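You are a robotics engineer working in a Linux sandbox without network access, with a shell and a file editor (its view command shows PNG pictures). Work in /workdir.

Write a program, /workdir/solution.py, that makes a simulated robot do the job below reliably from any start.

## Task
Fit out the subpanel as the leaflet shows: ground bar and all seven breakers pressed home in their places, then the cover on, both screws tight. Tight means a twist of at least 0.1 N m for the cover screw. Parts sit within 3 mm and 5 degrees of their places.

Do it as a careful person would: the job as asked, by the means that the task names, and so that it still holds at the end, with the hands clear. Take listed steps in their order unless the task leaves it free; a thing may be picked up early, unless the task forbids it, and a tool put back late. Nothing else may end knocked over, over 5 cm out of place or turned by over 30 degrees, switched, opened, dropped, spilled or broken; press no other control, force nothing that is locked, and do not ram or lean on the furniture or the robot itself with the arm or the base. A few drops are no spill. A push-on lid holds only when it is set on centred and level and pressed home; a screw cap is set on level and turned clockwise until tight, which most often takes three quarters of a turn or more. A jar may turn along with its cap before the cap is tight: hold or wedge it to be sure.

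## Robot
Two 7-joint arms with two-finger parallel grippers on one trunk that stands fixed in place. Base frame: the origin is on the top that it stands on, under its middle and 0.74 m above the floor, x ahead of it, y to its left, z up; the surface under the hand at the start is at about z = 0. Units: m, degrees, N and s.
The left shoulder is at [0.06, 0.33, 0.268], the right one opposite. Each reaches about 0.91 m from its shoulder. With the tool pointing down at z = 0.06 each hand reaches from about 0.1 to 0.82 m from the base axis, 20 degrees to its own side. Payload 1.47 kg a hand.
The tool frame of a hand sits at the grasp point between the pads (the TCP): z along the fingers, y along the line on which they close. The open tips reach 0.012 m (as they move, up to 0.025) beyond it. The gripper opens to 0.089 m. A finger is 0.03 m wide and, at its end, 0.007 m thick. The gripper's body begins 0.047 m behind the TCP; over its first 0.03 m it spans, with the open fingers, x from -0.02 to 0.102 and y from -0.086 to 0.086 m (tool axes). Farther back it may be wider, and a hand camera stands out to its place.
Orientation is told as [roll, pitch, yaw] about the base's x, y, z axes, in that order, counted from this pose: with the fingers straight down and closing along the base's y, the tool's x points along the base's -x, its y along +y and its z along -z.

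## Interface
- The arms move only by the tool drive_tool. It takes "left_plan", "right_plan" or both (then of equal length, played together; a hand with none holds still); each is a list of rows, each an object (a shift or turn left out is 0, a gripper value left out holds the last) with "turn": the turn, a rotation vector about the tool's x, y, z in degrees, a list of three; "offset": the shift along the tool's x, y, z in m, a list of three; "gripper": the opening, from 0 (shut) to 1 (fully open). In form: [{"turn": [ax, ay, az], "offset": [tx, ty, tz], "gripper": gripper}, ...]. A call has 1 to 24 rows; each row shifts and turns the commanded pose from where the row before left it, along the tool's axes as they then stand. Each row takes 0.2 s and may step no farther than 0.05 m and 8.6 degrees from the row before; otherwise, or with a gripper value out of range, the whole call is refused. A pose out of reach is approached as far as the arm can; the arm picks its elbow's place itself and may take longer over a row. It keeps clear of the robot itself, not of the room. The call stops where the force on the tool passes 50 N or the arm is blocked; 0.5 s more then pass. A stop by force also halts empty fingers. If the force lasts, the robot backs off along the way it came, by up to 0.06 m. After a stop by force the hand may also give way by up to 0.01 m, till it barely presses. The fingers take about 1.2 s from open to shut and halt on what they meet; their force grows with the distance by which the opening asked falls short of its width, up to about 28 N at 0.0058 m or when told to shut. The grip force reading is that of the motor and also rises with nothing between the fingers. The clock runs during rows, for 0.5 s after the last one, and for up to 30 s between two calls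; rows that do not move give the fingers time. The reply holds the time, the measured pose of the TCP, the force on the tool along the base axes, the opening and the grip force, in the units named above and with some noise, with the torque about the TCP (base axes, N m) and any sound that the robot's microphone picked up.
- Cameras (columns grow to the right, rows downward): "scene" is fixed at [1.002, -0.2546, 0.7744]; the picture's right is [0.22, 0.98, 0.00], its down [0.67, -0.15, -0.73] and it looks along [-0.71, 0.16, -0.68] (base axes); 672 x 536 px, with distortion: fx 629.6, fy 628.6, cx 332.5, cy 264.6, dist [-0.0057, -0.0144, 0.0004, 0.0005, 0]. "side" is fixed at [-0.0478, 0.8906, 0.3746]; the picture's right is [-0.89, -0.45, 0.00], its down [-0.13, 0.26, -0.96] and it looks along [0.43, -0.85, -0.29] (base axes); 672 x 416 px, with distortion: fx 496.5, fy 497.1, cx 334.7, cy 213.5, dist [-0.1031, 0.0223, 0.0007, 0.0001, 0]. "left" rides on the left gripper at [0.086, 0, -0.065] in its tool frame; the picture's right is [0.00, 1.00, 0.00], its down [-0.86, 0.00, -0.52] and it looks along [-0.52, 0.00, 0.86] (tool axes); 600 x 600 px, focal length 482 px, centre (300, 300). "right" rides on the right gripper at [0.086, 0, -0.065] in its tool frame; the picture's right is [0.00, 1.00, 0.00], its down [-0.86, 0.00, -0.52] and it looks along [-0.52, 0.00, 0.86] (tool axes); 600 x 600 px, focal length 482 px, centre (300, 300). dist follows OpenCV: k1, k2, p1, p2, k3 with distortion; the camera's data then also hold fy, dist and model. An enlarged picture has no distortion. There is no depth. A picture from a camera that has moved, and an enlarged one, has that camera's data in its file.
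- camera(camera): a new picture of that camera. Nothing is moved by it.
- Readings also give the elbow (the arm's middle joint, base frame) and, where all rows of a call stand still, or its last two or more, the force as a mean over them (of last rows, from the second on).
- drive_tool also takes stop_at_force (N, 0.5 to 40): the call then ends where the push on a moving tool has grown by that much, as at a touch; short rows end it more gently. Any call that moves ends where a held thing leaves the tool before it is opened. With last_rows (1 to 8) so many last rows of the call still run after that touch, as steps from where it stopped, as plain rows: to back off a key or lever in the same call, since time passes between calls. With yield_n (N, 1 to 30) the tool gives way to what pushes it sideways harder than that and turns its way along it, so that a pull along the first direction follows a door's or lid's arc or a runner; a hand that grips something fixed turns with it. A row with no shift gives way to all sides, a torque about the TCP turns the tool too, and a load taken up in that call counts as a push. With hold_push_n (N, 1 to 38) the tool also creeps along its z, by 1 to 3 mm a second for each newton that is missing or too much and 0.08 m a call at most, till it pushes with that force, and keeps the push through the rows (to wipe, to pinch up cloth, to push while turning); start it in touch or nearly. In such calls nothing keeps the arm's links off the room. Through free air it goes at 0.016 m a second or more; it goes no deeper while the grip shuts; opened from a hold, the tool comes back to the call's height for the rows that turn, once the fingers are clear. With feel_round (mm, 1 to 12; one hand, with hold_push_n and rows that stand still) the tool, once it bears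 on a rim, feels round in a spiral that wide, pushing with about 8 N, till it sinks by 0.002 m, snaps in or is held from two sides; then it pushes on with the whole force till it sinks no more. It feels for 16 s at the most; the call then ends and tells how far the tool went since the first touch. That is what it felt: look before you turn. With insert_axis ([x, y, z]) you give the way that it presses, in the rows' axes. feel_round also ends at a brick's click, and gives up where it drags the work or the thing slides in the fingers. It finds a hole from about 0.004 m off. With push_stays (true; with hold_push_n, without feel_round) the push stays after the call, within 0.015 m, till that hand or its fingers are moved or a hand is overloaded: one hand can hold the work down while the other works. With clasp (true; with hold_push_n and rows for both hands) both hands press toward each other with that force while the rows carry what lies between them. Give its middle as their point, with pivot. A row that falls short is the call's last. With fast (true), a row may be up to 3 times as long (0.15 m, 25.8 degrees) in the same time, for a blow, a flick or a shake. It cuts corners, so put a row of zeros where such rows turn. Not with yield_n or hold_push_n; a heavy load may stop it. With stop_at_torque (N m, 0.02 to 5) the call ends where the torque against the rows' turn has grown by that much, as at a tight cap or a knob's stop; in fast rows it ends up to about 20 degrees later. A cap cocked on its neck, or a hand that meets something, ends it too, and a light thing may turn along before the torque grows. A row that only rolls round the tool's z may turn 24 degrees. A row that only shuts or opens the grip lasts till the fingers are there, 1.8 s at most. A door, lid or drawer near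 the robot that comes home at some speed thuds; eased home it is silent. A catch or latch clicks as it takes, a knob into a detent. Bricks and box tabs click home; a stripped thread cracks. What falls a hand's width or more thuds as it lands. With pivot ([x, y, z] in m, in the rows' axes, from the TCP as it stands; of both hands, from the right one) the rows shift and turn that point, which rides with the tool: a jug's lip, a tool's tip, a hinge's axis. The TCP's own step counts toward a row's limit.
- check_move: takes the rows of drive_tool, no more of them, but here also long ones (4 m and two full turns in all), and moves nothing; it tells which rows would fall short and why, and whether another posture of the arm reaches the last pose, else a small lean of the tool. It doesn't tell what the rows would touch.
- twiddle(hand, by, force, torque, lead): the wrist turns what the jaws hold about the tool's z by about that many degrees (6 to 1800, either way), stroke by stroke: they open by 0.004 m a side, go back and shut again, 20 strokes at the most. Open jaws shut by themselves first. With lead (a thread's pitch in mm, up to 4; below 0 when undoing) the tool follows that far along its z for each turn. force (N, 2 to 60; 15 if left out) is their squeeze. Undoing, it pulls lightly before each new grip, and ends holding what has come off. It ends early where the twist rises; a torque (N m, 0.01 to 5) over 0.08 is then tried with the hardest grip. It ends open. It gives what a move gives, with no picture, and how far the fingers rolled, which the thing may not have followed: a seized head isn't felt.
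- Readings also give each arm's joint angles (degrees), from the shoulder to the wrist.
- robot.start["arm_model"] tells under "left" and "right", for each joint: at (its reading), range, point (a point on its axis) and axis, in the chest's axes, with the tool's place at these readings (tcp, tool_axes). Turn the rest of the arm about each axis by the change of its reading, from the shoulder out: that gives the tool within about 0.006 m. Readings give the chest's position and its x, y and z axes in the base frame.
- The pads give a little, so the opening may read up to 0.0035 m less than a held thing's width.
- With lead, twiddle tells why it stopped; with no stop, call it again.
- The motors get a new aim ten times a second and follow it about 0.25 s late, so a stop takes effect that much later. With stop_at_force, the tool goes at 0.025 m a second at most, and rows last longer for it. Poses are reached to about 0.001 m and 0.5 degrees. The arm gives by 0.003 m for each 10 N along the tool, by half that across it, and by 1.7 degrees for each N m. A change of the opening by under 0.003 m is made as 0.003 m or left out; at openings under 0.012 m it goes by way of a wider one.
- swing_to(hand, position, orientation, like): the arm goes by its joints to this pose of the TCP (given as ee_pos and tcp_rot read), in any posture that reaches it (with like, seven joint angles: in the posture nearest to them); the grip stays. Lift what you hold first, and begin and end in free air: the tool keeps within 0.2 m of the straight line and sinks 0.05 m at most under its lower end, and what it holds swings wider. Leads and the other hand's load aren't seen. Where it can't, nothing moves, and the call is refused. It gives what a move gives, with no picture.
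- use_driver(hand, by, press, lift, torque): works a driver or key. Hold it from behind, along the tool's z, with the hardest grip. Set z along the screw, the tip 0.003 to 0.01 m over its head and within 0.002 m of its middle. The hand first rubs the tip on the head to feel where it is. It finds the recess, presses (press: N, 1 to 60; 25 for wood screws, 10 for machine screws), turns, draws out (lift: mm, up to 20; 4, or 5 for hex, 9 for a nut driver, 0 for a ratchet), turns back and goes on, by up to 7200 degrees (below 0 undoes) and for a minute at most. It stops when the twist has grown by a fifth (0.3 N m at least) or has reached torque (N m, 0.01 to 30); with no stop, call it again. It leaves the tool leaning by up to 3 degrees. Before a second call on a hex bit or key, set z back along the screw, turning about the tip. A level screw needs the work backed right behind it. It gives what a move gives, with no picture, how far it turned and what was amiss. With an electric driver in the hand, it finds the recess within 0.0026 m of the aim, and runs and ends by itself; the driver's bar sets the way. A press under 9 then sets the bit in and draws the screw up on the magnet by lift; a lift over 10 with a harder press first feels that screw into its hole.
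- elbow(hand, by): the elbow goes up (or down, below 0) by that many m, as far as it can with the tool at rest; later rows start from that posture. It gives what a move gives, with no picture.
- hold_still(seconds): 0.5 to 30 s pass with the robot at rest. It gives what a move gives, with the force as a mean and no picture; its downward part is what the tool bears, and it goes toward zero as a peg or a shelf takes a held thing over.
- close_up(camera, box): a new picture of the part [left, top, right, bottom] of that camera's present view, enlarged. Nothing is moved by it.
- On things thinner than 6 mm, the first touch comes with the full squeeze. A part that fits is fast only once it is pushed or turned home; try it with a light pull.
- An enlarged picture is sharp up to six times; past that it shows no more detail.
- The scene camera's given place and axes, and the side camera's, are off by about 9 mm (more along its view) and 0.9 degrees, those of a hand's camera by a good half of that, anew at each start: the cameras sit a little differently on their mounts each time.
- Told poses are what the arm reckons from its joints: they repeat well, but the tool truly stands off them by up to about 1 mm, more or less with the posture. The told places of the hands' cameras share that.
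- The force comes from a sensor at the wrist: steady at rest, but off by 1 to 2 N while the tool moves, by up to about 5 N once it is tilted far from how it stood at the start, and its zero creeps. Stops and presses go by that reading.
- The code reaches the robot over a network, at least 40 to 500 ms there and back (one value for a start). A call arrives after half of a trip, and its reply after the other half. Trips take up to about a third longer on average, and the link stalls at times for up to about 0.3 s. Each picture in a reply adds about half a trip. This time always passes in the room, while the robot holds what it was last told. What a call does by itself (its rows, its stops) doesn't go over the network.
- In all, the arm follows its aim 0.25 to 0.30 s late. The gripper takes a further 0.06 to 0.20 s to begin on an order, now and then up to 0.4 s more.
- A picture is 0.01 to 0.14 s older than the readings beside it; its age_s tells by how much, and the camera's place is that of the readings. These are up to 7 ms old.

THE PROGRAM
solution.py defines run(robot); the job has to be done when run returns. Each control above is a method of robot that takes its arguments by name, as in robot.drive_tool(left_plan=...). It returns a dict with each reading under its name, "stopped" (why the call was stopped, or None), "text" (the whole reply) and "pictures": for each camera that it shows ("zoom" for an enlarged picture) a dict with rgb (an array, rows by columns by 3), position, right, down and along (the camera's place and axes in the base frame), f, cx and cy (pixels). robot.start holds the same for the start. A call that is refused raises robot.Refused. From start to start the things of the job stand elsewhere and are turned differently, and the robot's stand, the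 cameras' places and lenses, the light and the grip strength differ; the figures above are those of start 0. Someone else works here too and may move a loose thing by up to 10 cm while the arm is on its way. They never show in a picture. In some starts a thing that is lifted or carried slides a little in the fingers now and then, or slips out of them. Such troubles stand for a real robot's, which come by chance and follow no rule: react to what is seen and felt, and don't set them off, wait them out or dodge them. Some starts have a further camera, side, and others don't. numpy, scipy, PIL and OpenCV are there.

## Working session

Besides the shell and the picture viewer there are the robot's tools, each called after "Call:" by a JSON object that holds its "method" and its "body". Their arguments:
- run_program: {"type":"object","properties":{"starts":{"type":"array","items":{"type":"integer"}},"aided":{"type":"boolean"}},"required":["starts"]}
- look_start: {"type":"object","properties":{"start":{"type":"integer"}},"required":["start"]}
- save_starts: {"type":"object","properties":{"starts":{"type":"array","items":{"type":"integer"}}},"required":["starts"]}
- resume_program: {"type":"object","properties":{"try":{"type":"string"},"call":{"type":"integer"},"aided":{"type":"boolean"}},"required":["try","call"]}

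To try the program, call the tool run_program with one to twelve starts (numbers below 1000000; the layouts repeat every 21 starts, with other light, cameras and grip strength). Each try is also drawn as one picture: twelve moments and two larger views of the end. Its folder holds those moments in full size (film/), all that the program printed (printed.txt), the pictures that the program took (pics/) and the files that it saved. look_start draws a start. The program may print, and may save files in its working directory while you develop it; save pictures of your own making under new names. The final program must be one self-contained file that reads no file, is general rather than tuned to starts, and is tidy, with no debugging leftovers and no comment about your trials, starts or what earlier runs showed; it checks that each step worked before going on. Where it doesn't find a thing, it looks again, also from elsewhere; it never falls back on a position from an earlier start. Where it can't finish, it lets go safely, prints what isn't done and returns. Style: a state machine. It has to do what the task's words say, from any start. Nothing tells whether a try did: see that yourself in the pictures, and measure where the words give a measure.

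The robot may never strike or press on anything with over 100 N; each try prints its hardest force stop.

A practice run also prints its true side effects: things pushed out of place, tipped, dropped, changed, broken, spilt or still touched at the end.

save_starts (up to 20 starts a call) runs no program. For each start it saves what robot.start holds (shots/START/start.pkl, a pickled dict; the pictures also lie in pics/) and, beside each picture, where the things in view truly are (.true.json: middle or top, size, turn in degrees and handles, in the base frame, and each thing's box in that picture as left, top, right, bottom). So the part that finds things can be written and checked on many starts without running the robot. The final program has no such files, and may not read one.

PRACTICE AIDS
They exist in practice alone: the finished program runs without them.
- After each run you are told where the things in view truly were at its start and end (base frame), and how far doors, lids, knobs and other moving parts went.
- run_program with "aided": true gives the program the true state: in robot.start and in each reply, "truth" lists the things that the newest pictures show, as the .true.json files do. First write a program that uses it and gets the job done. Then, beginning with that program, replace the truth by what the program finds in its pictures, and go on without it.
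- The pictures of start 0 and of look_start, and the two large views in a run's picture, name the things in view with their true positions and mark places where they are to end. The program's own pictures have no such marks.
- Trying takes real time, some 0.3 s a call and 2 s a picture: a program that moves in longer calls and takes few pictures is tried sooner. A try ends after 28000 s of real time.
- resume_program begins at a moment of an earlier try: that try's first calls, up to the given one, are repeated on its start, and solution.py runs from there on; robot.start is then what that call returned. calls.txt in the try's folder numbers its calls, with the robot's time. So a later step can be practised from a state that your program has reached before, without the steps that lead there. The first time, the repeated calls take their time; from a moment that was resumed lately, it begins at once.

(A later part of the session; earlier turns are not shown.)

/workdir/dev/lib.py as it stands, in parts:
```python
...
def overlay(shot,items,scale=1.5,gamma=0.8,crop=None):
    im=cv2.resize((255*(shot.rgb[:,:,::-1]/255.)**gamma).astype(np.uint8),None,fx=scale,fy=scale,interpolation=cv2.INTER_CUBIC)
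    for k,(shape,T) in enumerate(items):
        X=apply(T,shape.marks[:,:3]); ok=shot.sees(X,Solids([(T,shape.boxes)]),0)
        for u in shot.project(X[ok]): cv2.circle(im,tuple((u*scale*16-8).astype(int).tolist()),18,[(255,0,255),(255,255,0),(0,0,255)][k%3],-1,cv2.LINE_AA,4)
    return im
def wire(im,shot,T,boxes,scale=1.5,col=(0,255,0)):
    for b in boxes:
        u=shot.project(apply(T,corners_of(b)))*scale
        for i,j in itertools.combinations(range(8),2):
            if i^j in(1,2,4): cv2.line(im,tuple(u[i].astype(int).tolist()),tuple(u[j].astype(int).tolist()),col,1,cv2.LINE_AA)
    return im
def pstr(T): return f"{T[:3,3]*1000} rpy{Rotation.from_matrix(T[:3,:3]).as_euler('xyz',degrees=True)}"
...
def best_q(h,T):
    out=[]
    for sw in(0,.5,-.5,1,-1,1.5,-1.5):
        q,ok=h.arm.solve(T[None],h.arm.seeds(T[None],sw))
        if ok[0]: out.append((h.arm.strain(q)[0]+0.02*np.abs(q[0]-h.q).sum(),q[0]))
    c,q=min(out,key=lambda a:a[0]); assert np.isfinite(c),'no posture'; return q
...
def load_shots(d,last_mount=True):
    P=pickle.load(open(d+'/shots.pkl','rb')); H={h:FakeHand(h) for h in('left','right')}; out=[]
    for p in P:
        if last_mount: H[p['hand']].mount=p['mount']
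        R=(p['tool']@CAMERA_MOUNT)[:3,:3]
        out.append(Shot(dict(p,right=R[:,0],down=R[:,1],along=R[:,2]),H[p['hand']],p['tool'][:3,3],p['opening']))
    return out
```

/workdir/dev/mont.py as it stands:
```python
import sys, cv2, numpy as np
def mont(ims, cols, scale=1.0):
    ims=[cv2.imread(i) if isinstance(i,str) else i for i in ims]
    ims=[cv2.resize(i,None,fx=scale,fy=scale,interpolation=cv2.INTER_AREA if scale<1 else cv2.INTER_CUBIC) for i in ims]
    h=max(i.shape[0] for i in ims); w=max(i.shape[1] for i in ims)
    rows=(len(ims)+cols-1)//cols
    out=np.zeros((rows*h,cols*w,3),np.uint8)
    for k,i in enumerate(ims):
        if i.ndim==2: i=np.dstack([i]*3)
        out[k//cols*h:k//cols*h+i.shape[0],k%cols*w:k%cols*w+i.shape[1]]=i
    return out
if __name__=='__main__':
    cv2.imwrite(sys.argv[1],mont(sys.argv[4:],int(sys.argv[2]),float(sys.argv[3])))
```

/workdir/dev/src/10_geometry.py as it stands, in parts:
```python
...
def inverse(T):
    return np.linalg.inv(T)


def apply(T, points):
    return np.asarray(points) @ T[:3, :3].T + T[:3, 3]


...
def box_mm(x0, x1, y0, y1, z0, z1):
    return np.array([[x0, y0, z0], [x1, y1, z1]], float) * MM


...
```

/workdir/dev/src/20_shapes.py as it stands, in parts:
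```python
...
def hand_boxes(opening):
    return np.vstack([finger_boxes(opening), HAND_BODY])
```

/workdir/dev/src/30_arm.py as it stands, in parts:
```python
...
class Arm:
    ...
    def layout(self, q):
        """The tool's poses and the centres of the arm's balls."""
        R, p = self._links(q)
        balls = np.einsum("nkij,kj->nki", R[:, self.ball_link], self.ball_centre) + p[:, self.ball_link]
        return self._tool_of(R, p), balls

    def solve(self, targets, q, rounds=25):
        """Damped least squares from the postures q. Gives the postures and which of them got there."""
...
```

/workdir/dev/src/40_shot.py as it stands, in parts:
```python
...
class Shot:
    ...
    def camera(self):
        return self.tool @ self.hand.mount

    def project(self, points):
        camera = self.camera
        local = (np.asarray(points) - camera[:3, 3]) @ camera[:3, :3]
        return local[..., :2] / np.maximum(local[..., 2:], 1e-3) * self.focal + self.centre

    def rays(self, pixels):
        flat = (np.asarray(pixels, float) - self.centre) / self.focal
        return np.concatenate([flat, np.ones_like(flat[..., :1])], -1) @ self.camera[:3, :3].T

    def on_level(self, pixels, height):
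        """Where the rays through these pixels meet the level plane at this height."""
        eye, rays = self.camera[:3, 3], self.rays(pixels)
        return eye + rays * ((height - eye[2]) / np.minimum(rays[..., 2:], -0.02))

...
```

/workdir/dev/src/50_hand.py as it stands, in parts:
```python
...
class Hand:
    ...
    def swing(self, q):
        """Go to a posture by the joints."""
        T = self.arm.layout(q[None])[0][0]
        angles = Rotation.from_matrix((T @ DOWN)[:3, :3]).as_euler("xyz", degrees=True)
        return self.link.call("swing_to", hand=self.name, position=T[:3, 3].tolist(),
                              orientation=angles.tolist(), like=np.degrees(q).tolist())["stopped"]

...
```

Call:
{"method": "run_program", "body": {"starts": [0]}}

```text
start 0: the program crashed; ended at 23 s after 13 calls; force stops 0; side effects: none; picture: runs/005_start0/film.png
truly, at the start (base frame, m): steel cover middle [0.38, -0.362, 0.011], turned -92.0 degrees; red double breaker middle [0.446, 0.112, 0.027], turned -174.0 degrees; yellow breaker middle [0.346, 0.17, 0.013], turned -94.0 degrees; yellow breaker middle [0.121, 0.165, 0.013], turned 101.0 degrees; blue breaker middle [0.097, -0.103, 0.013], turned 48.0 degrees; green breaker middle [0.222, 0.183, 0.013], turned -159.0 degrees; yellow breaker middle [0.221, 0.288, 0.035], turned -74.0 degrees; blue breaker middle [0.213, 0.381, 0.013], turned -139.0 degrees; ground bar middle [0.342, 0.304, 0.006], turned 69.0 degrees; cover screw middle [0.475, 0.036, 0.004], turned -5.0 degrees; cover screw middle [0.261, 0.107, 0.004], turned 39.0 degrees; subpanel leaflet middle [0.6, -0.035, 0.133], turned -91.0 degrees; subpanel screwdriver middle [0.215, -0.126, 0.015], turned -76.0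 degrees; screw block middle [0.208, 0.068, 0.007], turned -90.0 degrees
truly, at the end (base frame, m): steel cover middle [0.38, -0.362, 0.011], turned -92.0 degrees; red double breaker middle [0.446, 0.112, 0.027], turned -174.0 degrees; yellow breaker middle [0.346, 0.17, 0.013], turned -94.0 degrees; yellow breaker middle [0.121, 0.165, 0.013], turned 101.0 degrees; blue breaker middle [0.097, -0.103, 0.013], turned 48.0 degrees; green breaker middle [0.222, 0.183, 0.013], turned -159.0 degrees; yellow breaker middle [0.221, 0.288, 0.035], turned -74.0 degrees; blue breaker middle [0.213, 0.381, 0.013], turned -139.0 degrees; ground bar middle [0.342, 0.304, 0.006], turned 69.0 degrees; cover screw middle [0.475, 0.036, 0.004], turned -5.0 degrees; cover screw middle [0.261, 0.107, 0.004], turned 39.0 degrees; blue handwheel middle [0.31, -0.537, 0.01], turned -90.0 degrees; red handwheel middle [0.24, -0.537, 0.01], turned -90.0 degrees; red handwheel middle [0.38, -0.537, 0.01], turned -90.0 degrees; bonnet nut middle [0.31, -0.607, 0.008], turned -90.0 degrees; blue handwheel middle [0.45, -0.537, 0.01], turned -90.0 degrees
right go None dq [-0.72 -0.02  0.41 -0.01  0.4   0.02 -0.53] q [-27. -42.   0. 141.   0.  82. -27.]
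left go None dq [-4.08  0.09  3.78  0.04  0.68 -0.39 -0.39] q [ 68. -12.   2. 125. -33.  61.  85.]
left go None dq [-1.44  0.17  1.62 -0.19 -0.31  0.44  0.32] q [ 82.  16.   1.  99. -41.  80. 117.]
left go None dq [ 9.35 -0.25 -9.18  0.27 -0.65 -0.05  0.35] q [ 56.  -3.  -9. 121.  -6.  58.  49.]
left go None dq [ 0.05  0.14 -0.11 -0.11 -0.36  0.21  0.18] q [ 62. -24. -21. 145.  30.  37. -70.]
left go None dq [-4.87  0.    4.88 -0.    0.8   0.12 -0.43] q [ 37. -11.   5. 130.   5.  58. 119.]
[345.21 -59.56   0.17] rpy[0.01 0.   0.02] 0.976928147659855 [ 2.29 -0.23  2.45] rpy[0.14 0.34 0.17]
left go None dq [ 2.63 -0.05 -3.72  0.14  1.23  0.15 -0.79] q [  4.  18.  -4.  61.  16. 100.  93.]
Traceback (most recent call last):
  File "solution.py", line 4, in run
    try: main(robot)
         ~~~~^^^^^^^
  File "solution.py", line 15, in main
    go(L,view_pose((.6,0.1,.12),.45,-110,15)); L.look()
    ~~^^^^^^^^^^^^^^^^^^^^^^^^^^^^^^^^^^^^^^^
  File "/workdir/dev/lib.py", line 33, in go
    q=best_q(h,T); s=h.swing(q); print(h.name,'go',s,'dq',np.degrees(h.q-q),'q',np.degrees(h.q).round(0))
  File "/workdir/dev/lib.py", line 31, in best_q
    c,q=min(out,key=lambda a:a[0]); assert np.isfinite(c),'no posture'; return q
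        ~~~^^^^^^^^^^^^^^^^^^^^^^^
ValueError: min() iterable argument is empty
```

```bash
cd /workdir; d=$(ls -d runs/* | tail -1); cat $d/printed.txt | cut -c1-260 | grep -v "^R " | head -32
```

```text
right go None dq [-0.72 -0.02  0.41 -0.01  0.4   0.02 -0.53] q [-27. -42.   0. 141.   0.  82. -27.]
left go None dq [-4.08  0.09  3.78  0.04  0.68 -0.39 -0.39] q [ 68. -12.   2. 125. -33.  61.  85.]
left go None dq [-1.44  0.17  1.62 -0.19 -0.31  0.44  0.32] q [ 82.  16.   1.  99. -41.  80. 117.]
left go None dq [ 9.35 -0.25 -9.18  0.27 -0.65 -0.05  0.35] q [ 56.  -3.  -9. 121.  -6.  58.  49.]
left go None dq [ 0.05  0.14 -0.11 -0.11 -0.36  0.21  0.18] q [ 62. -24. -21. 145.  30.  37. -70.]
left go None dq [-4.87  0.    4.88 -0.    0.8   0.12 -0.43] q [ 37. -11.   5. 130.   5.  58. 119.]
[345.21 -59.56   0.17] rpy[0.01 0.   0.02] 0.976928147659855 [ 2.29 -0.23  2.45] rpy[0.14 0.34 0.17]
left go None dq [ 2.63 -0.05 -3.72  0.14  1.23  0.15 -0.79] q [  4.  18.  -4.  61.  16. 100.  93.]
Traceback (most recent call last):
  File "solution.py", line 4, in run
    try: main(robot)
         ~~~~^^^^^^^
  File "solution.py", line 15, in main
    go(L,view_pose((.6,0.1,.12),.45,-110,15)); L.look()
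    ~~^^^^^^^^^^^^^^^^^^^^^^^^^^^^^^^^^^^^^^^
  File "/workdir/dev/lib.py", line 33, in go
    q=best_q(h,T); s=h.swing(q); print(h.name,'go',s,'dq',np.degrees(h.q-q),'q',np.degrees(h.q).round(0))
  File "/workdir/dev/lib.py", line 31, in best_q
    c,q=min(out,key=lambda a:a[0]); assert np.isfinite(c),'no posture'; return q
        ~~~^^^^^^^^^^^^^^^^^^^^^^^
ValueError: min() iterable argument is empty
```

```bash
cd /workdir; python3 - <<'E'
s=open('dev/lib.py').read()
s=s.replace("""    c,q=min(out,key=lambda a:a[0]); assert np.isfinite(c),'no posture'; return q
def go(h,T):
    q=best_q(h,T); s=h.swing(q); print(h.name,'go',s,'dq',np.degrees(h.q-q),'q',np.degrees(h.q).round(0))""","""    c,q=min(out,key=lambda a:a[0],default=(np.inf,None)); return q if np.isfinite(c) else None
def go(h,T):
    q=best_q(h,T)
    if q is None: print('NO POSTURE',pstr(T)); return False
    try: s=h.swing(q)
    except Setback as e: print(e); return False
    if s or np.abs(h.q-q).max()>0.3: print(h.name,'go',s,'dq',np.degrees(h.q-q),'q',np.degrees(h.q).round(0))
    return True""")
open('dev/lib.py','w').write(s)
s=open('solution.py').read()
s=s.replace("(.6,0.1,.12),.45,-110,15","(.58,0.05,.12),.4,-50,25")
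open('solution.py','w').write(s)
E
```

```text
(no output)
```

Call:
{"method": "run_program", "body": {"starts": [0]}}

```text
start 0: the program ran to its end; ended at 91 s after 66 calls; force stops 0; side effects: none; picture: runs/006_start0/film.png
truly, at the start (base frame, m): steel cover middle [0.38, -0.362, 0.011], turned -92.0 degrees; red double breaker middle [0.446, 0.112, 0.027], turned -174.0 degrees; yellow breaker middle [0.346, 0.17, 0.013], turned -94.0 degrees; yellow breaker middle [0.121, 0.165, 0.013], turned 101.0 degrees; blue breaker middle [0.097, -0.103, 0.013], turned 48.0 degrees; green breaker middle [0.222, 0.183, 0.013], turned -159.0 degrees; yellow breaker middle [0.221, 0.288, 0.035], turned -74.0 degrees; blue breaker middle [0.213, 0.381, 0.013], turned -139.0 degrees; ground bar middle [0.342, 0.304, 0.006], turned 69.0 degrees; cover screw middle [0.475, 0.036, 0.004], turned -5.0 degrees; cover screw middle [0.261, 0.107, 0.004], turned 39.0 degrees; subpanel leaflet middle [0.6, -0.035, 0.133], turned -91.0 degrees; subpanel screwdriver middle [0.215, -0.126, 0.015], turned -76.0 degrees; screw block middle [0.208, 0.068, 0.007], turned -90.0 degrees
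truly, at the end (base frame, m): steel cover middle [0.38, -0.362, 0.011], turned -92.0 degrees; red double breaker middle [0.446, 0.112, 0.027], turned -174.0 degrees; yellow breaker middle [0.346, 0.17, 0.013], turned -94.0 degrees; yellow breaker middle [0.121, 0.165, 0.013], turned 101.0 degrees; blue breaker middle [0.097, -0.103, 0.013], turned 48.0 degrees; green breaker middle [0.222, 0.183, 0.013], turned -159.0 degrees; yellow breaker middle [0.345, -0.018, 0.047], turned -90.0 degrees; blue breaker middle [0.213, 0.381, 0.013], turned -139.0 degrees; ground bar middle [0.342, 0.304, 0.006], turned 69.0 degrees; cover screw middle [0.475, 0.036, 0.004], turned -5.0 degrees; cover screw middle [0.261, 0.107, 0.004], turned 39.0 degrees; subpanel screwdriver middle [0.215, -0.126, 0.015], turned -76.0 degrees; screw block middle [0.208, 0.068, 0.007], turned -90.0 degrees; subpanel leaflet middle [0.6, -0.035, 0.133], turned -91.0 degrees; blue handwheel middle [0.31, -0.537, 0.01], turned -90.0 degrees; red handwheel middle [0.24, -0.537, 0.01], turned -90.0 degrees
82421, -0.024434609527920613, 2.4766222085799536, -0.010471975511965976, 1.2077678423800762, -1.137954672300303]
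[220.7  288.02  -0.01] rpy[ 0.   0.  16.4] 0.9322033898305084
down t 57.2 [220.2 287.7  69.6] rpy[  0.5   0.3 106.1] F [-0.1 -0.1 -0.7] M [0.02 0.   0.  ] open 0.0559 0.0 []
grip t 59.2 [220.2 287.9  69.7] rpy[  0.4   0.2 106.5] F [-0.6  0.   0. ] M [ 0.   -0.03 -0.01] open 0.0399 27.5 []
lifted t 61.6 [220.2 287.9 148.9] rpy[ -0.3  -0.1 106.5] F [-0.1  0.  -1.4] M [ 0.02 -0.01 -0.01] open 0.0399 26.8 []
inhand [-0.33  0.49  0.94] rpy[0.2  0.22 0.08] 0.9112903225806451
inhand [-0.34  0.62  0.9 ] rpy[0.35 0.22 0.04] 0.9112903225806451
panel [345.24 -59.77   0.09] rpy[ 0.01  0.01 -0.  ] 0.9037037037037037
err [-0.79  0.37  0.5 ] rpy[-0.27 -0.13  0.03]
err [ 0.4  -0.82 -0.81] rpy[ 0.23 -0.03  0.03]
h=18.4 t 69.0 [345.9 -17.7 100.6] rpy[ 0.  -0.4 90. ] F [-0.1  0.1 -1.4] M [ 0.   -0.02 -0.01] open 0.0399 27.7 []
h=16.8 t 70.2 [346.  -17.4  99. ] rpy[ 0.  -0.4 90. ] F [-0.3  0.1 -1.1] M [-0.01 -0.03 -0.01] open 0.0399 26.9 []
h=15.0 t 71.5 [345.9 -17.8  97.2] rpy[ 0.  -0.4 90. ] F [-0.3  0.  -1.4] M [ 0.01 -0.04  0.  ] open 0.0399 27.7 []
h=12.8 t 72.8 [345.8 -17.5  95. ] rpy[ 0.  -0.4 90. ] F [-0.1  0.  -1.2] M [ 0.01 -0.02  0.  ] open 0.0399 27.5 []
h=10.4 t 74.0 [345.6 -17.5  92.6] rpy[ 0.  -0.4 90. ] F [-0.2 -0.1 -1.2] M [0.02 0.02 0.  ] open 0.0399 27.5 []
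h=8.9 t 75.3 [345.7 -17.3  91.1] rpy[ 0.  -0.4 90. ] F [-0.3  0.  -1.3] M [ 0.   -0.03  0.  ] open 0.0399 27.1 []
h=6.5 t 76.6 [345.4 -17.3  88.7] rpy[ 0.  -0.4 90. ] F [-0.4  0.1 -1.2] M [-0.01 -0.04  0.  ] open 0.0399 27.1 []
h=4.7 t 77.8 [345.6 -17.7  86.9] rpy[ 0.  -0.4 90. ] F [-0.2  0.  -1.1] M [ 0.   -0.03  0.  ] open 0.0399 27.3 []
h=2.7 t 79.1 [345.6 -17.6  84.9] rpy[ 0.  -0.4 90. ] F [-0.7 -0.1 -1.2] M [ 0.03 -0.04 -0.01] open 0.0399 26.9 []
h=1.1 t 80.4 [345.7 -17.6  83.3] rpy[ 0.  -0.4 90. ] F [-0.5  0.2 -0.7] M [-0.01 -0.03  0.  ] open 0.0399 26.9 []
h=0.9 t 81.7 [345.8 -17.9  83.1] rpy[ 0.1 -0.4 90. ] F [-1.6  1.4  4.1] M [ 0.06  0.06 -0.01] open 0.0399 26.6 []
h=0.8 t 82.9 [346.  -17.8  83. ] rpy[ 0.1 -0.4 90. ] F [-3.   1.8  7.5] M [0.09 0.12 0.  ] open 0.0399 26.9 []
push h=-0.6 t 85.6 [345.5 -17.4  81.6] rpy[ 0.1 -0.3 90.1] F [-11.3  14.1  32.7] M [0.22 0.24 0.  ] open 0.0399 27.5 ['heard: snap']
rest t 86.7 [345.5 -17.4  81.6] rpy[ 0.1 -0.3 90.1] F [-11.6  14.4  33.1] M [0.23 0.24 0.02] open 0.0399 27.7 []
seated [-0.35  0.66  0.02] rpy[ 0.58  0.26 -0.1 ] 0.8362573099415205
```

```bash
cd /workdir; head -8 runs/006_start0/printed.txt | cut -c1-200; python3 - <<'E'
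import sys,re; sys.path.insert(0,'dev')
from lib import *
S=load_shots('runs/006_start0'); print(len(S))
S0=pickle.load(open('shots/0/start.pkl','rb')); A=Arm('right',S0)
RR=[l for l in open('runs/006_start0/printed.txt') if l.startswith('R ')]
RR=[eval(l[2:].replace(']] [',']],[')) for l in RR]
ims=[]
for i,(k,w) in zip((9,10,11,12),((0,OPEN),(0,.012),(1,.012),(1,OPEN))):
    im=overlay(S[i],[],2); wire(im,S[i],np.array(RR[k][0]),hand_boxes(w),2)
    T,B=A.layout(np.array([RR[k][1]]))
    for c,r in zip(B[0],A.ball_radius):
        d=apply(inverse(S[i].camera),c)[2]; cv2.circle(im,tuple((S[i].project(c)*2).astype(int).tolist()),int(r/d*482*2),(255,0,0),1)
    ims.append(im[100:1000,250:950])
cv2.imwrite('v/a.png',mont([ims[0],ims[1],ims[2]],3,0.9))
cv2.imwrite('v/b.png',mont([overlay(S[i],[],1) for i in(5,6,7,8,13,14,15,18)],4,0.8))
E
```

```text
[345.22 -59.6    0.1 ] rpy[ 0.01  0.01 -0.02] 0.9743252139565504 [ 2.3  -0.24  2.53] rpy[0.15 0.33 0.21]
R [[0.9999984769132877, 0.0017453283658983227, 0.0, 0.3495], [0.0017453283658983227, -0.9999984769132877, 0.0, -0.1996], [0.0, 0.0, -1.0, 0.2495], [0.0, 0.0, 0.0, 1.0]] [0.4241150082346221, -0.5410520
R [[-1.6653345369377348e-16, 0.9999984769132877, -0.001745328365898309, 0.3496], [0.9999984769132877, 3.0461711049700746e-06, 0.0017453257076118658, -0.1999], [0.0017453283658983086, -0.00174532570761
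[220.7  288.02  -0.01] rpy[ 0.   0.  16.4] 0.9322033898305084
down t 57.2 [220.2 287.7  69.6] rpy[  0.5   0.3 106.1] F [-0.1 -0.1 -0.7] M [0.02 0.   0.  ] open 0.0559 0.0 []
grip t 59.2 [220.2 287.9  69.7] rpy[  0.4   0.2 106.5] F [-0.6  0.   0. ] M [ 0.   -0.03 -0.01] open 0.0399 27.5 []
lifted t 61.6 [220.2 287.9 148.9] rpy[ -0.3  -0.1 106.5] F [-0.1  0.  -1.4] M [ 0.02 -0.01 -0.01] open 0.0399 26.8 []
inhand [-0.33  0.49  0.94] rpy[0.2  0.22 0.08] 0.9112903225806451
22
```

View /workdir/v/a.png

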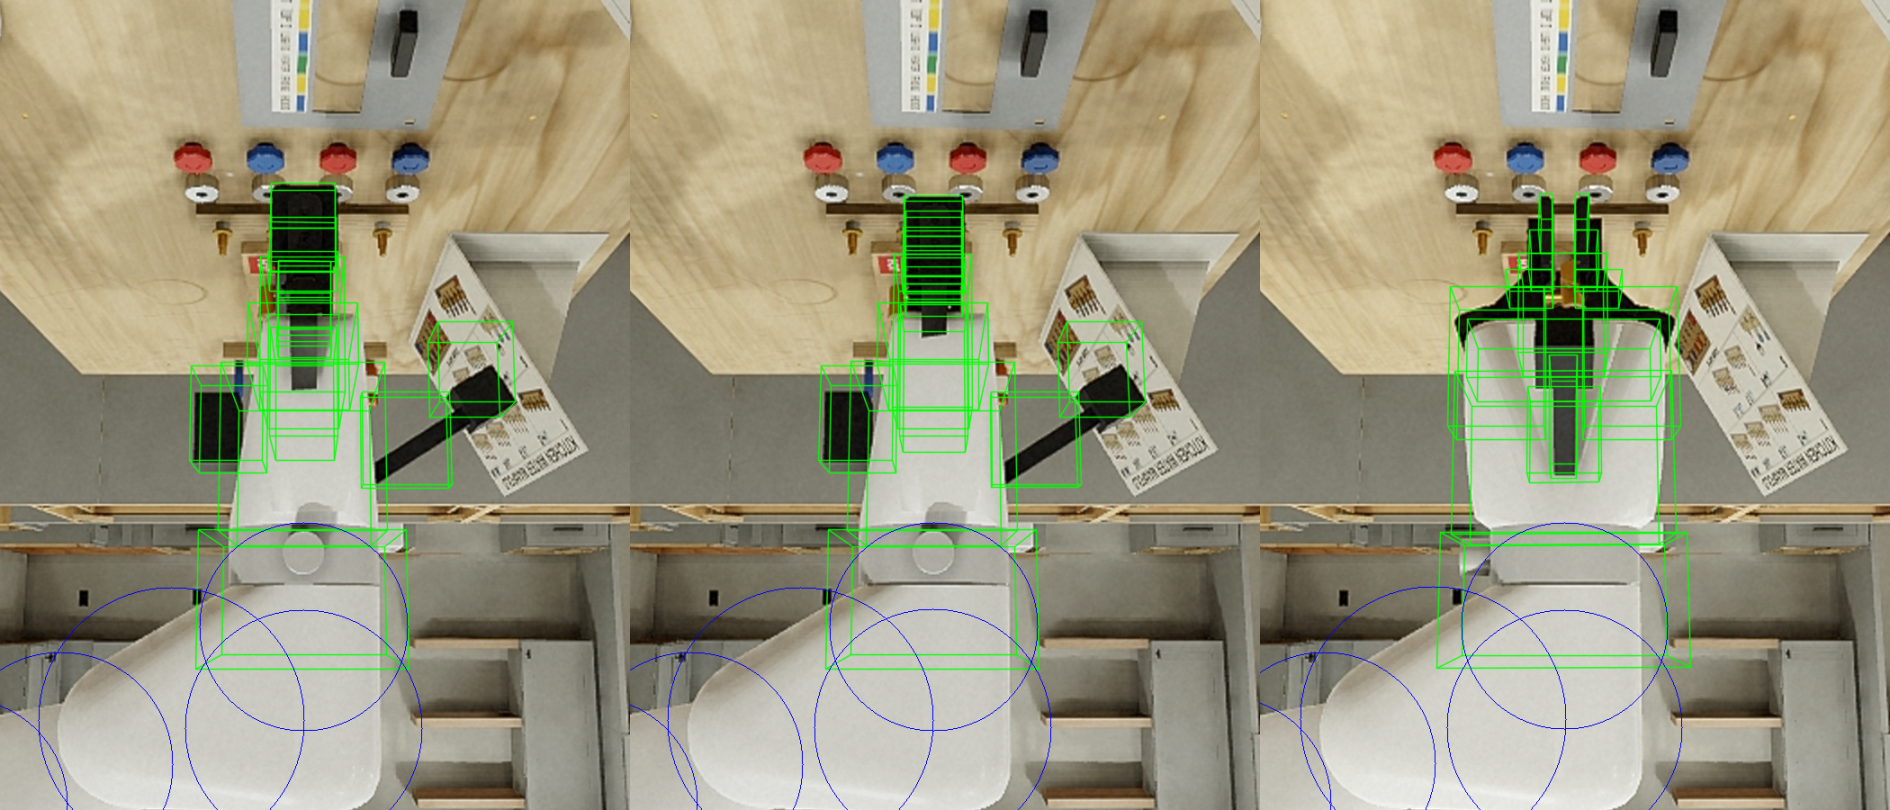

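View /workdir/v/b.png

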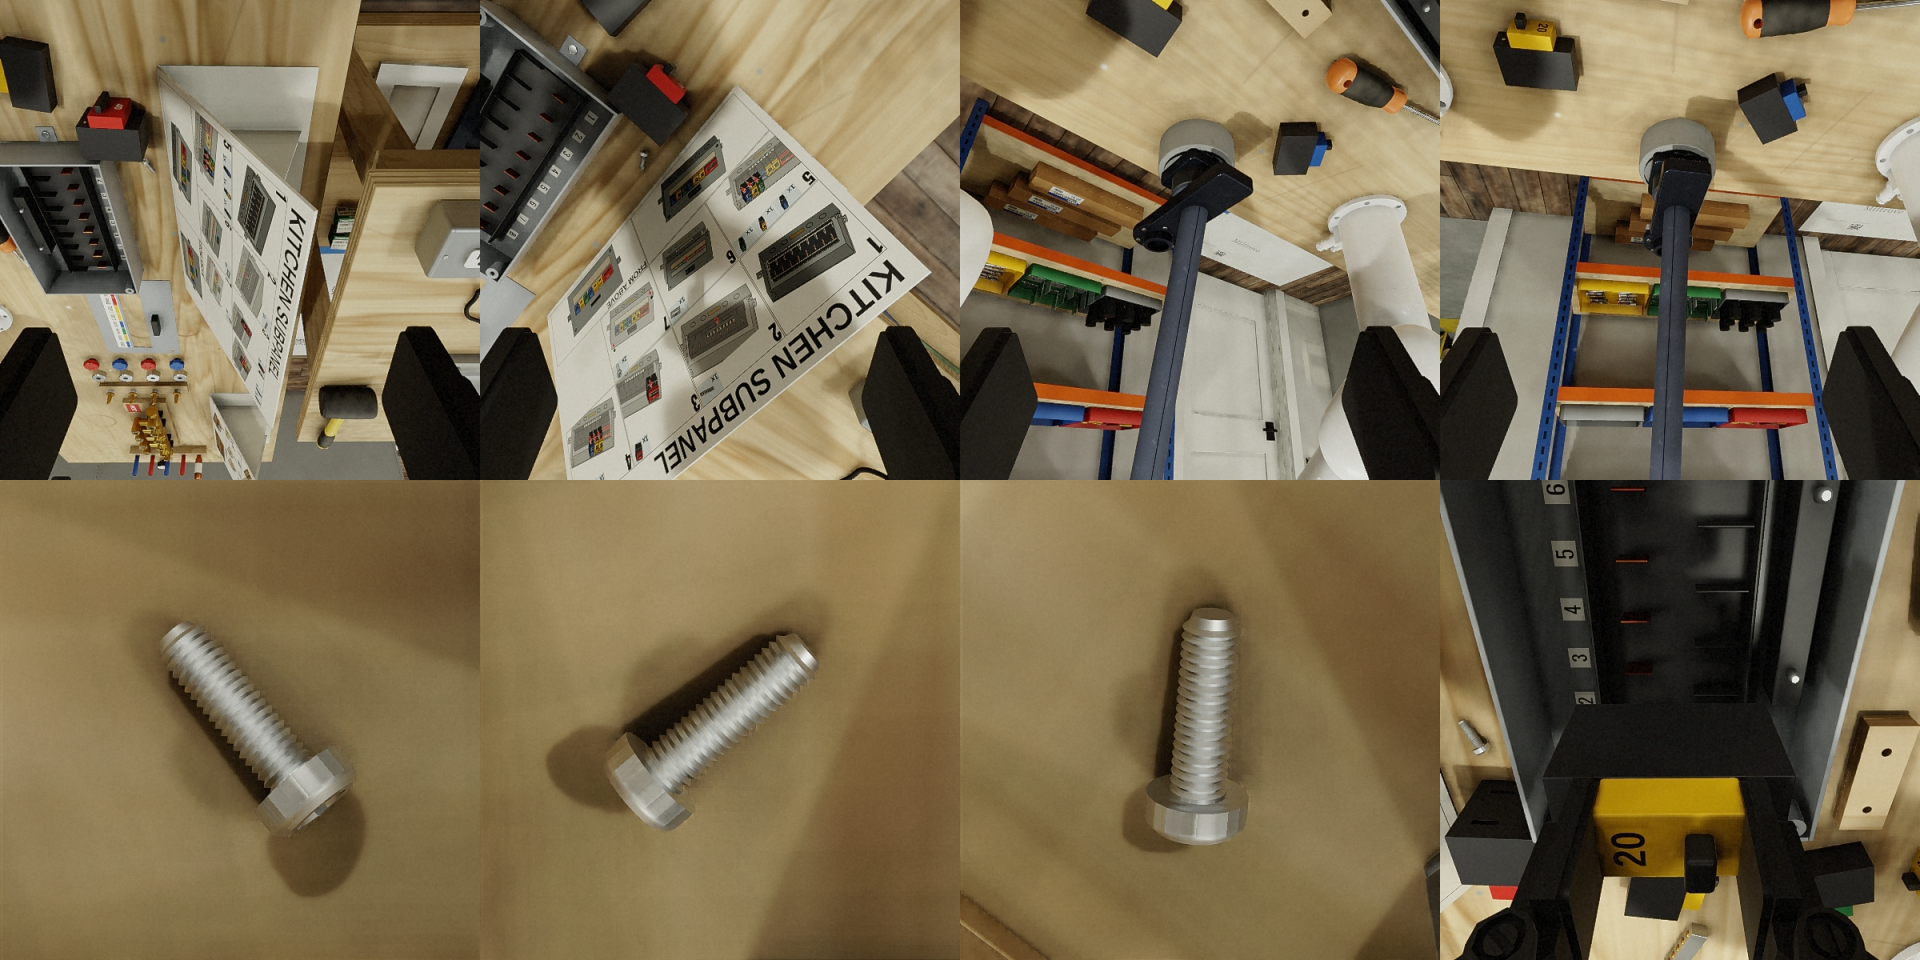

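```bash
cd /workdir; python3 - <<'E'
import sys,re; sys.path.insert(0,'dev')
from lib import *
S=load_shots('runs/006_start0')
def tri(obs,k=1/.8):
    A=np.zeros((3,3));b=np.zeros(3)
    for i,u,v in obs:
        d=S[i].rays([u*k,v*k]); d/=np.linalg.norm(d); M=np.eye(3)-np.outer(d,d); A+=M;b+=M@S[i].camera[:3,3]
    X=np.linalg.solve(A,b); return X*1000,[round(float(np.linalg.norm(S[i].project(X)-[u*k,v*k])),1) for i,u,v in obs]
print('leaf bottom left',tri([(5,158,66),(6,256,86)]))
print('leaf top left',tri([(5,317,210),(6,451,272)]))
print('back',S[5].on_level(np.array([319,67])/.8,0)*1000,'bottom right',S[5].on_level(np.array([183,303])/.8,0)*1000)
print('bracket front',tri([(7,293,174),(8,252,163)]),tri([(7,275,147),(8,221,152)]))
print('pole base',tri([(7,232,208),(8,234,210)]),'base',S[8].on_level(np.array([[199,150],[273,150],[236,119]])/.8,0.02)*1000)
print('bracket back',tri([(7,180,238),(8,215,250)]))
# screw
print('tip',tri([(13,175,149),(14,325,168),(15,252,130)]),'head top',tri([(13,316,327),(14,140,315),(15,236,362)]))
for i,a,b in((15,(186,335),(288,340)),(15,(216,250),(270,252)),(15,(237,328),(236,362))):
    print(np.linalg.norm(S[i].on_level(np.array(a)/.8,.005)-S[i].on_level(np.array(b)/.8,.005))*1000)
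im=[]
for i in(7,8):
    o=overlay(S[i],[],1.5); wire(o,S[i],np.eye(4),[box_mm(-50,50,-50,50,0,60),box_mm(-110,65,-30,30,60,115),box_mm(-22,22,-22,22,100,900)]); im.append(o)
o=overlay(S[5],[],1.5); im.append(o)
cv2.imwrite('v/a.png',mont(im,3,0.7))
E
```

```text
leaf bottom left (array([507.31, 175.67,   0.24]), [0.2, 0.2])
leaf top left (array([658.26, 174.81, 263.88]), [0.1, 0.1])
back [699.35 174.09   0.  ] bottom right [ 488.15 -298.56    0.  ]
bracket front (array([ 93.54,   1.29, 110.44]), [1.4, 1.4]) (array([100.17,  34.64, 102.5 ]), [5.9, 5.9])
pole base (array([ -4.83,   3.53, 101.53]), [0.6, 0.6]) base [[  4.92  51.37  20.  ]
 [ 21.23 -43.41  20.  ]
 [ 64.38  12.6   20.  ]]
bracket back (array([-103.21,   15.3 ,  104.95]), [1.1, 1.1])
tip (array([269.97, 114.07,   1.54]), [2.4, 1.9, 2.6]) head top (array([251.22,  99.17,   7.51]), [6.5, 11.6, 10.8])
10.960985555419443
5.64506650963109
4.373913170297431
```

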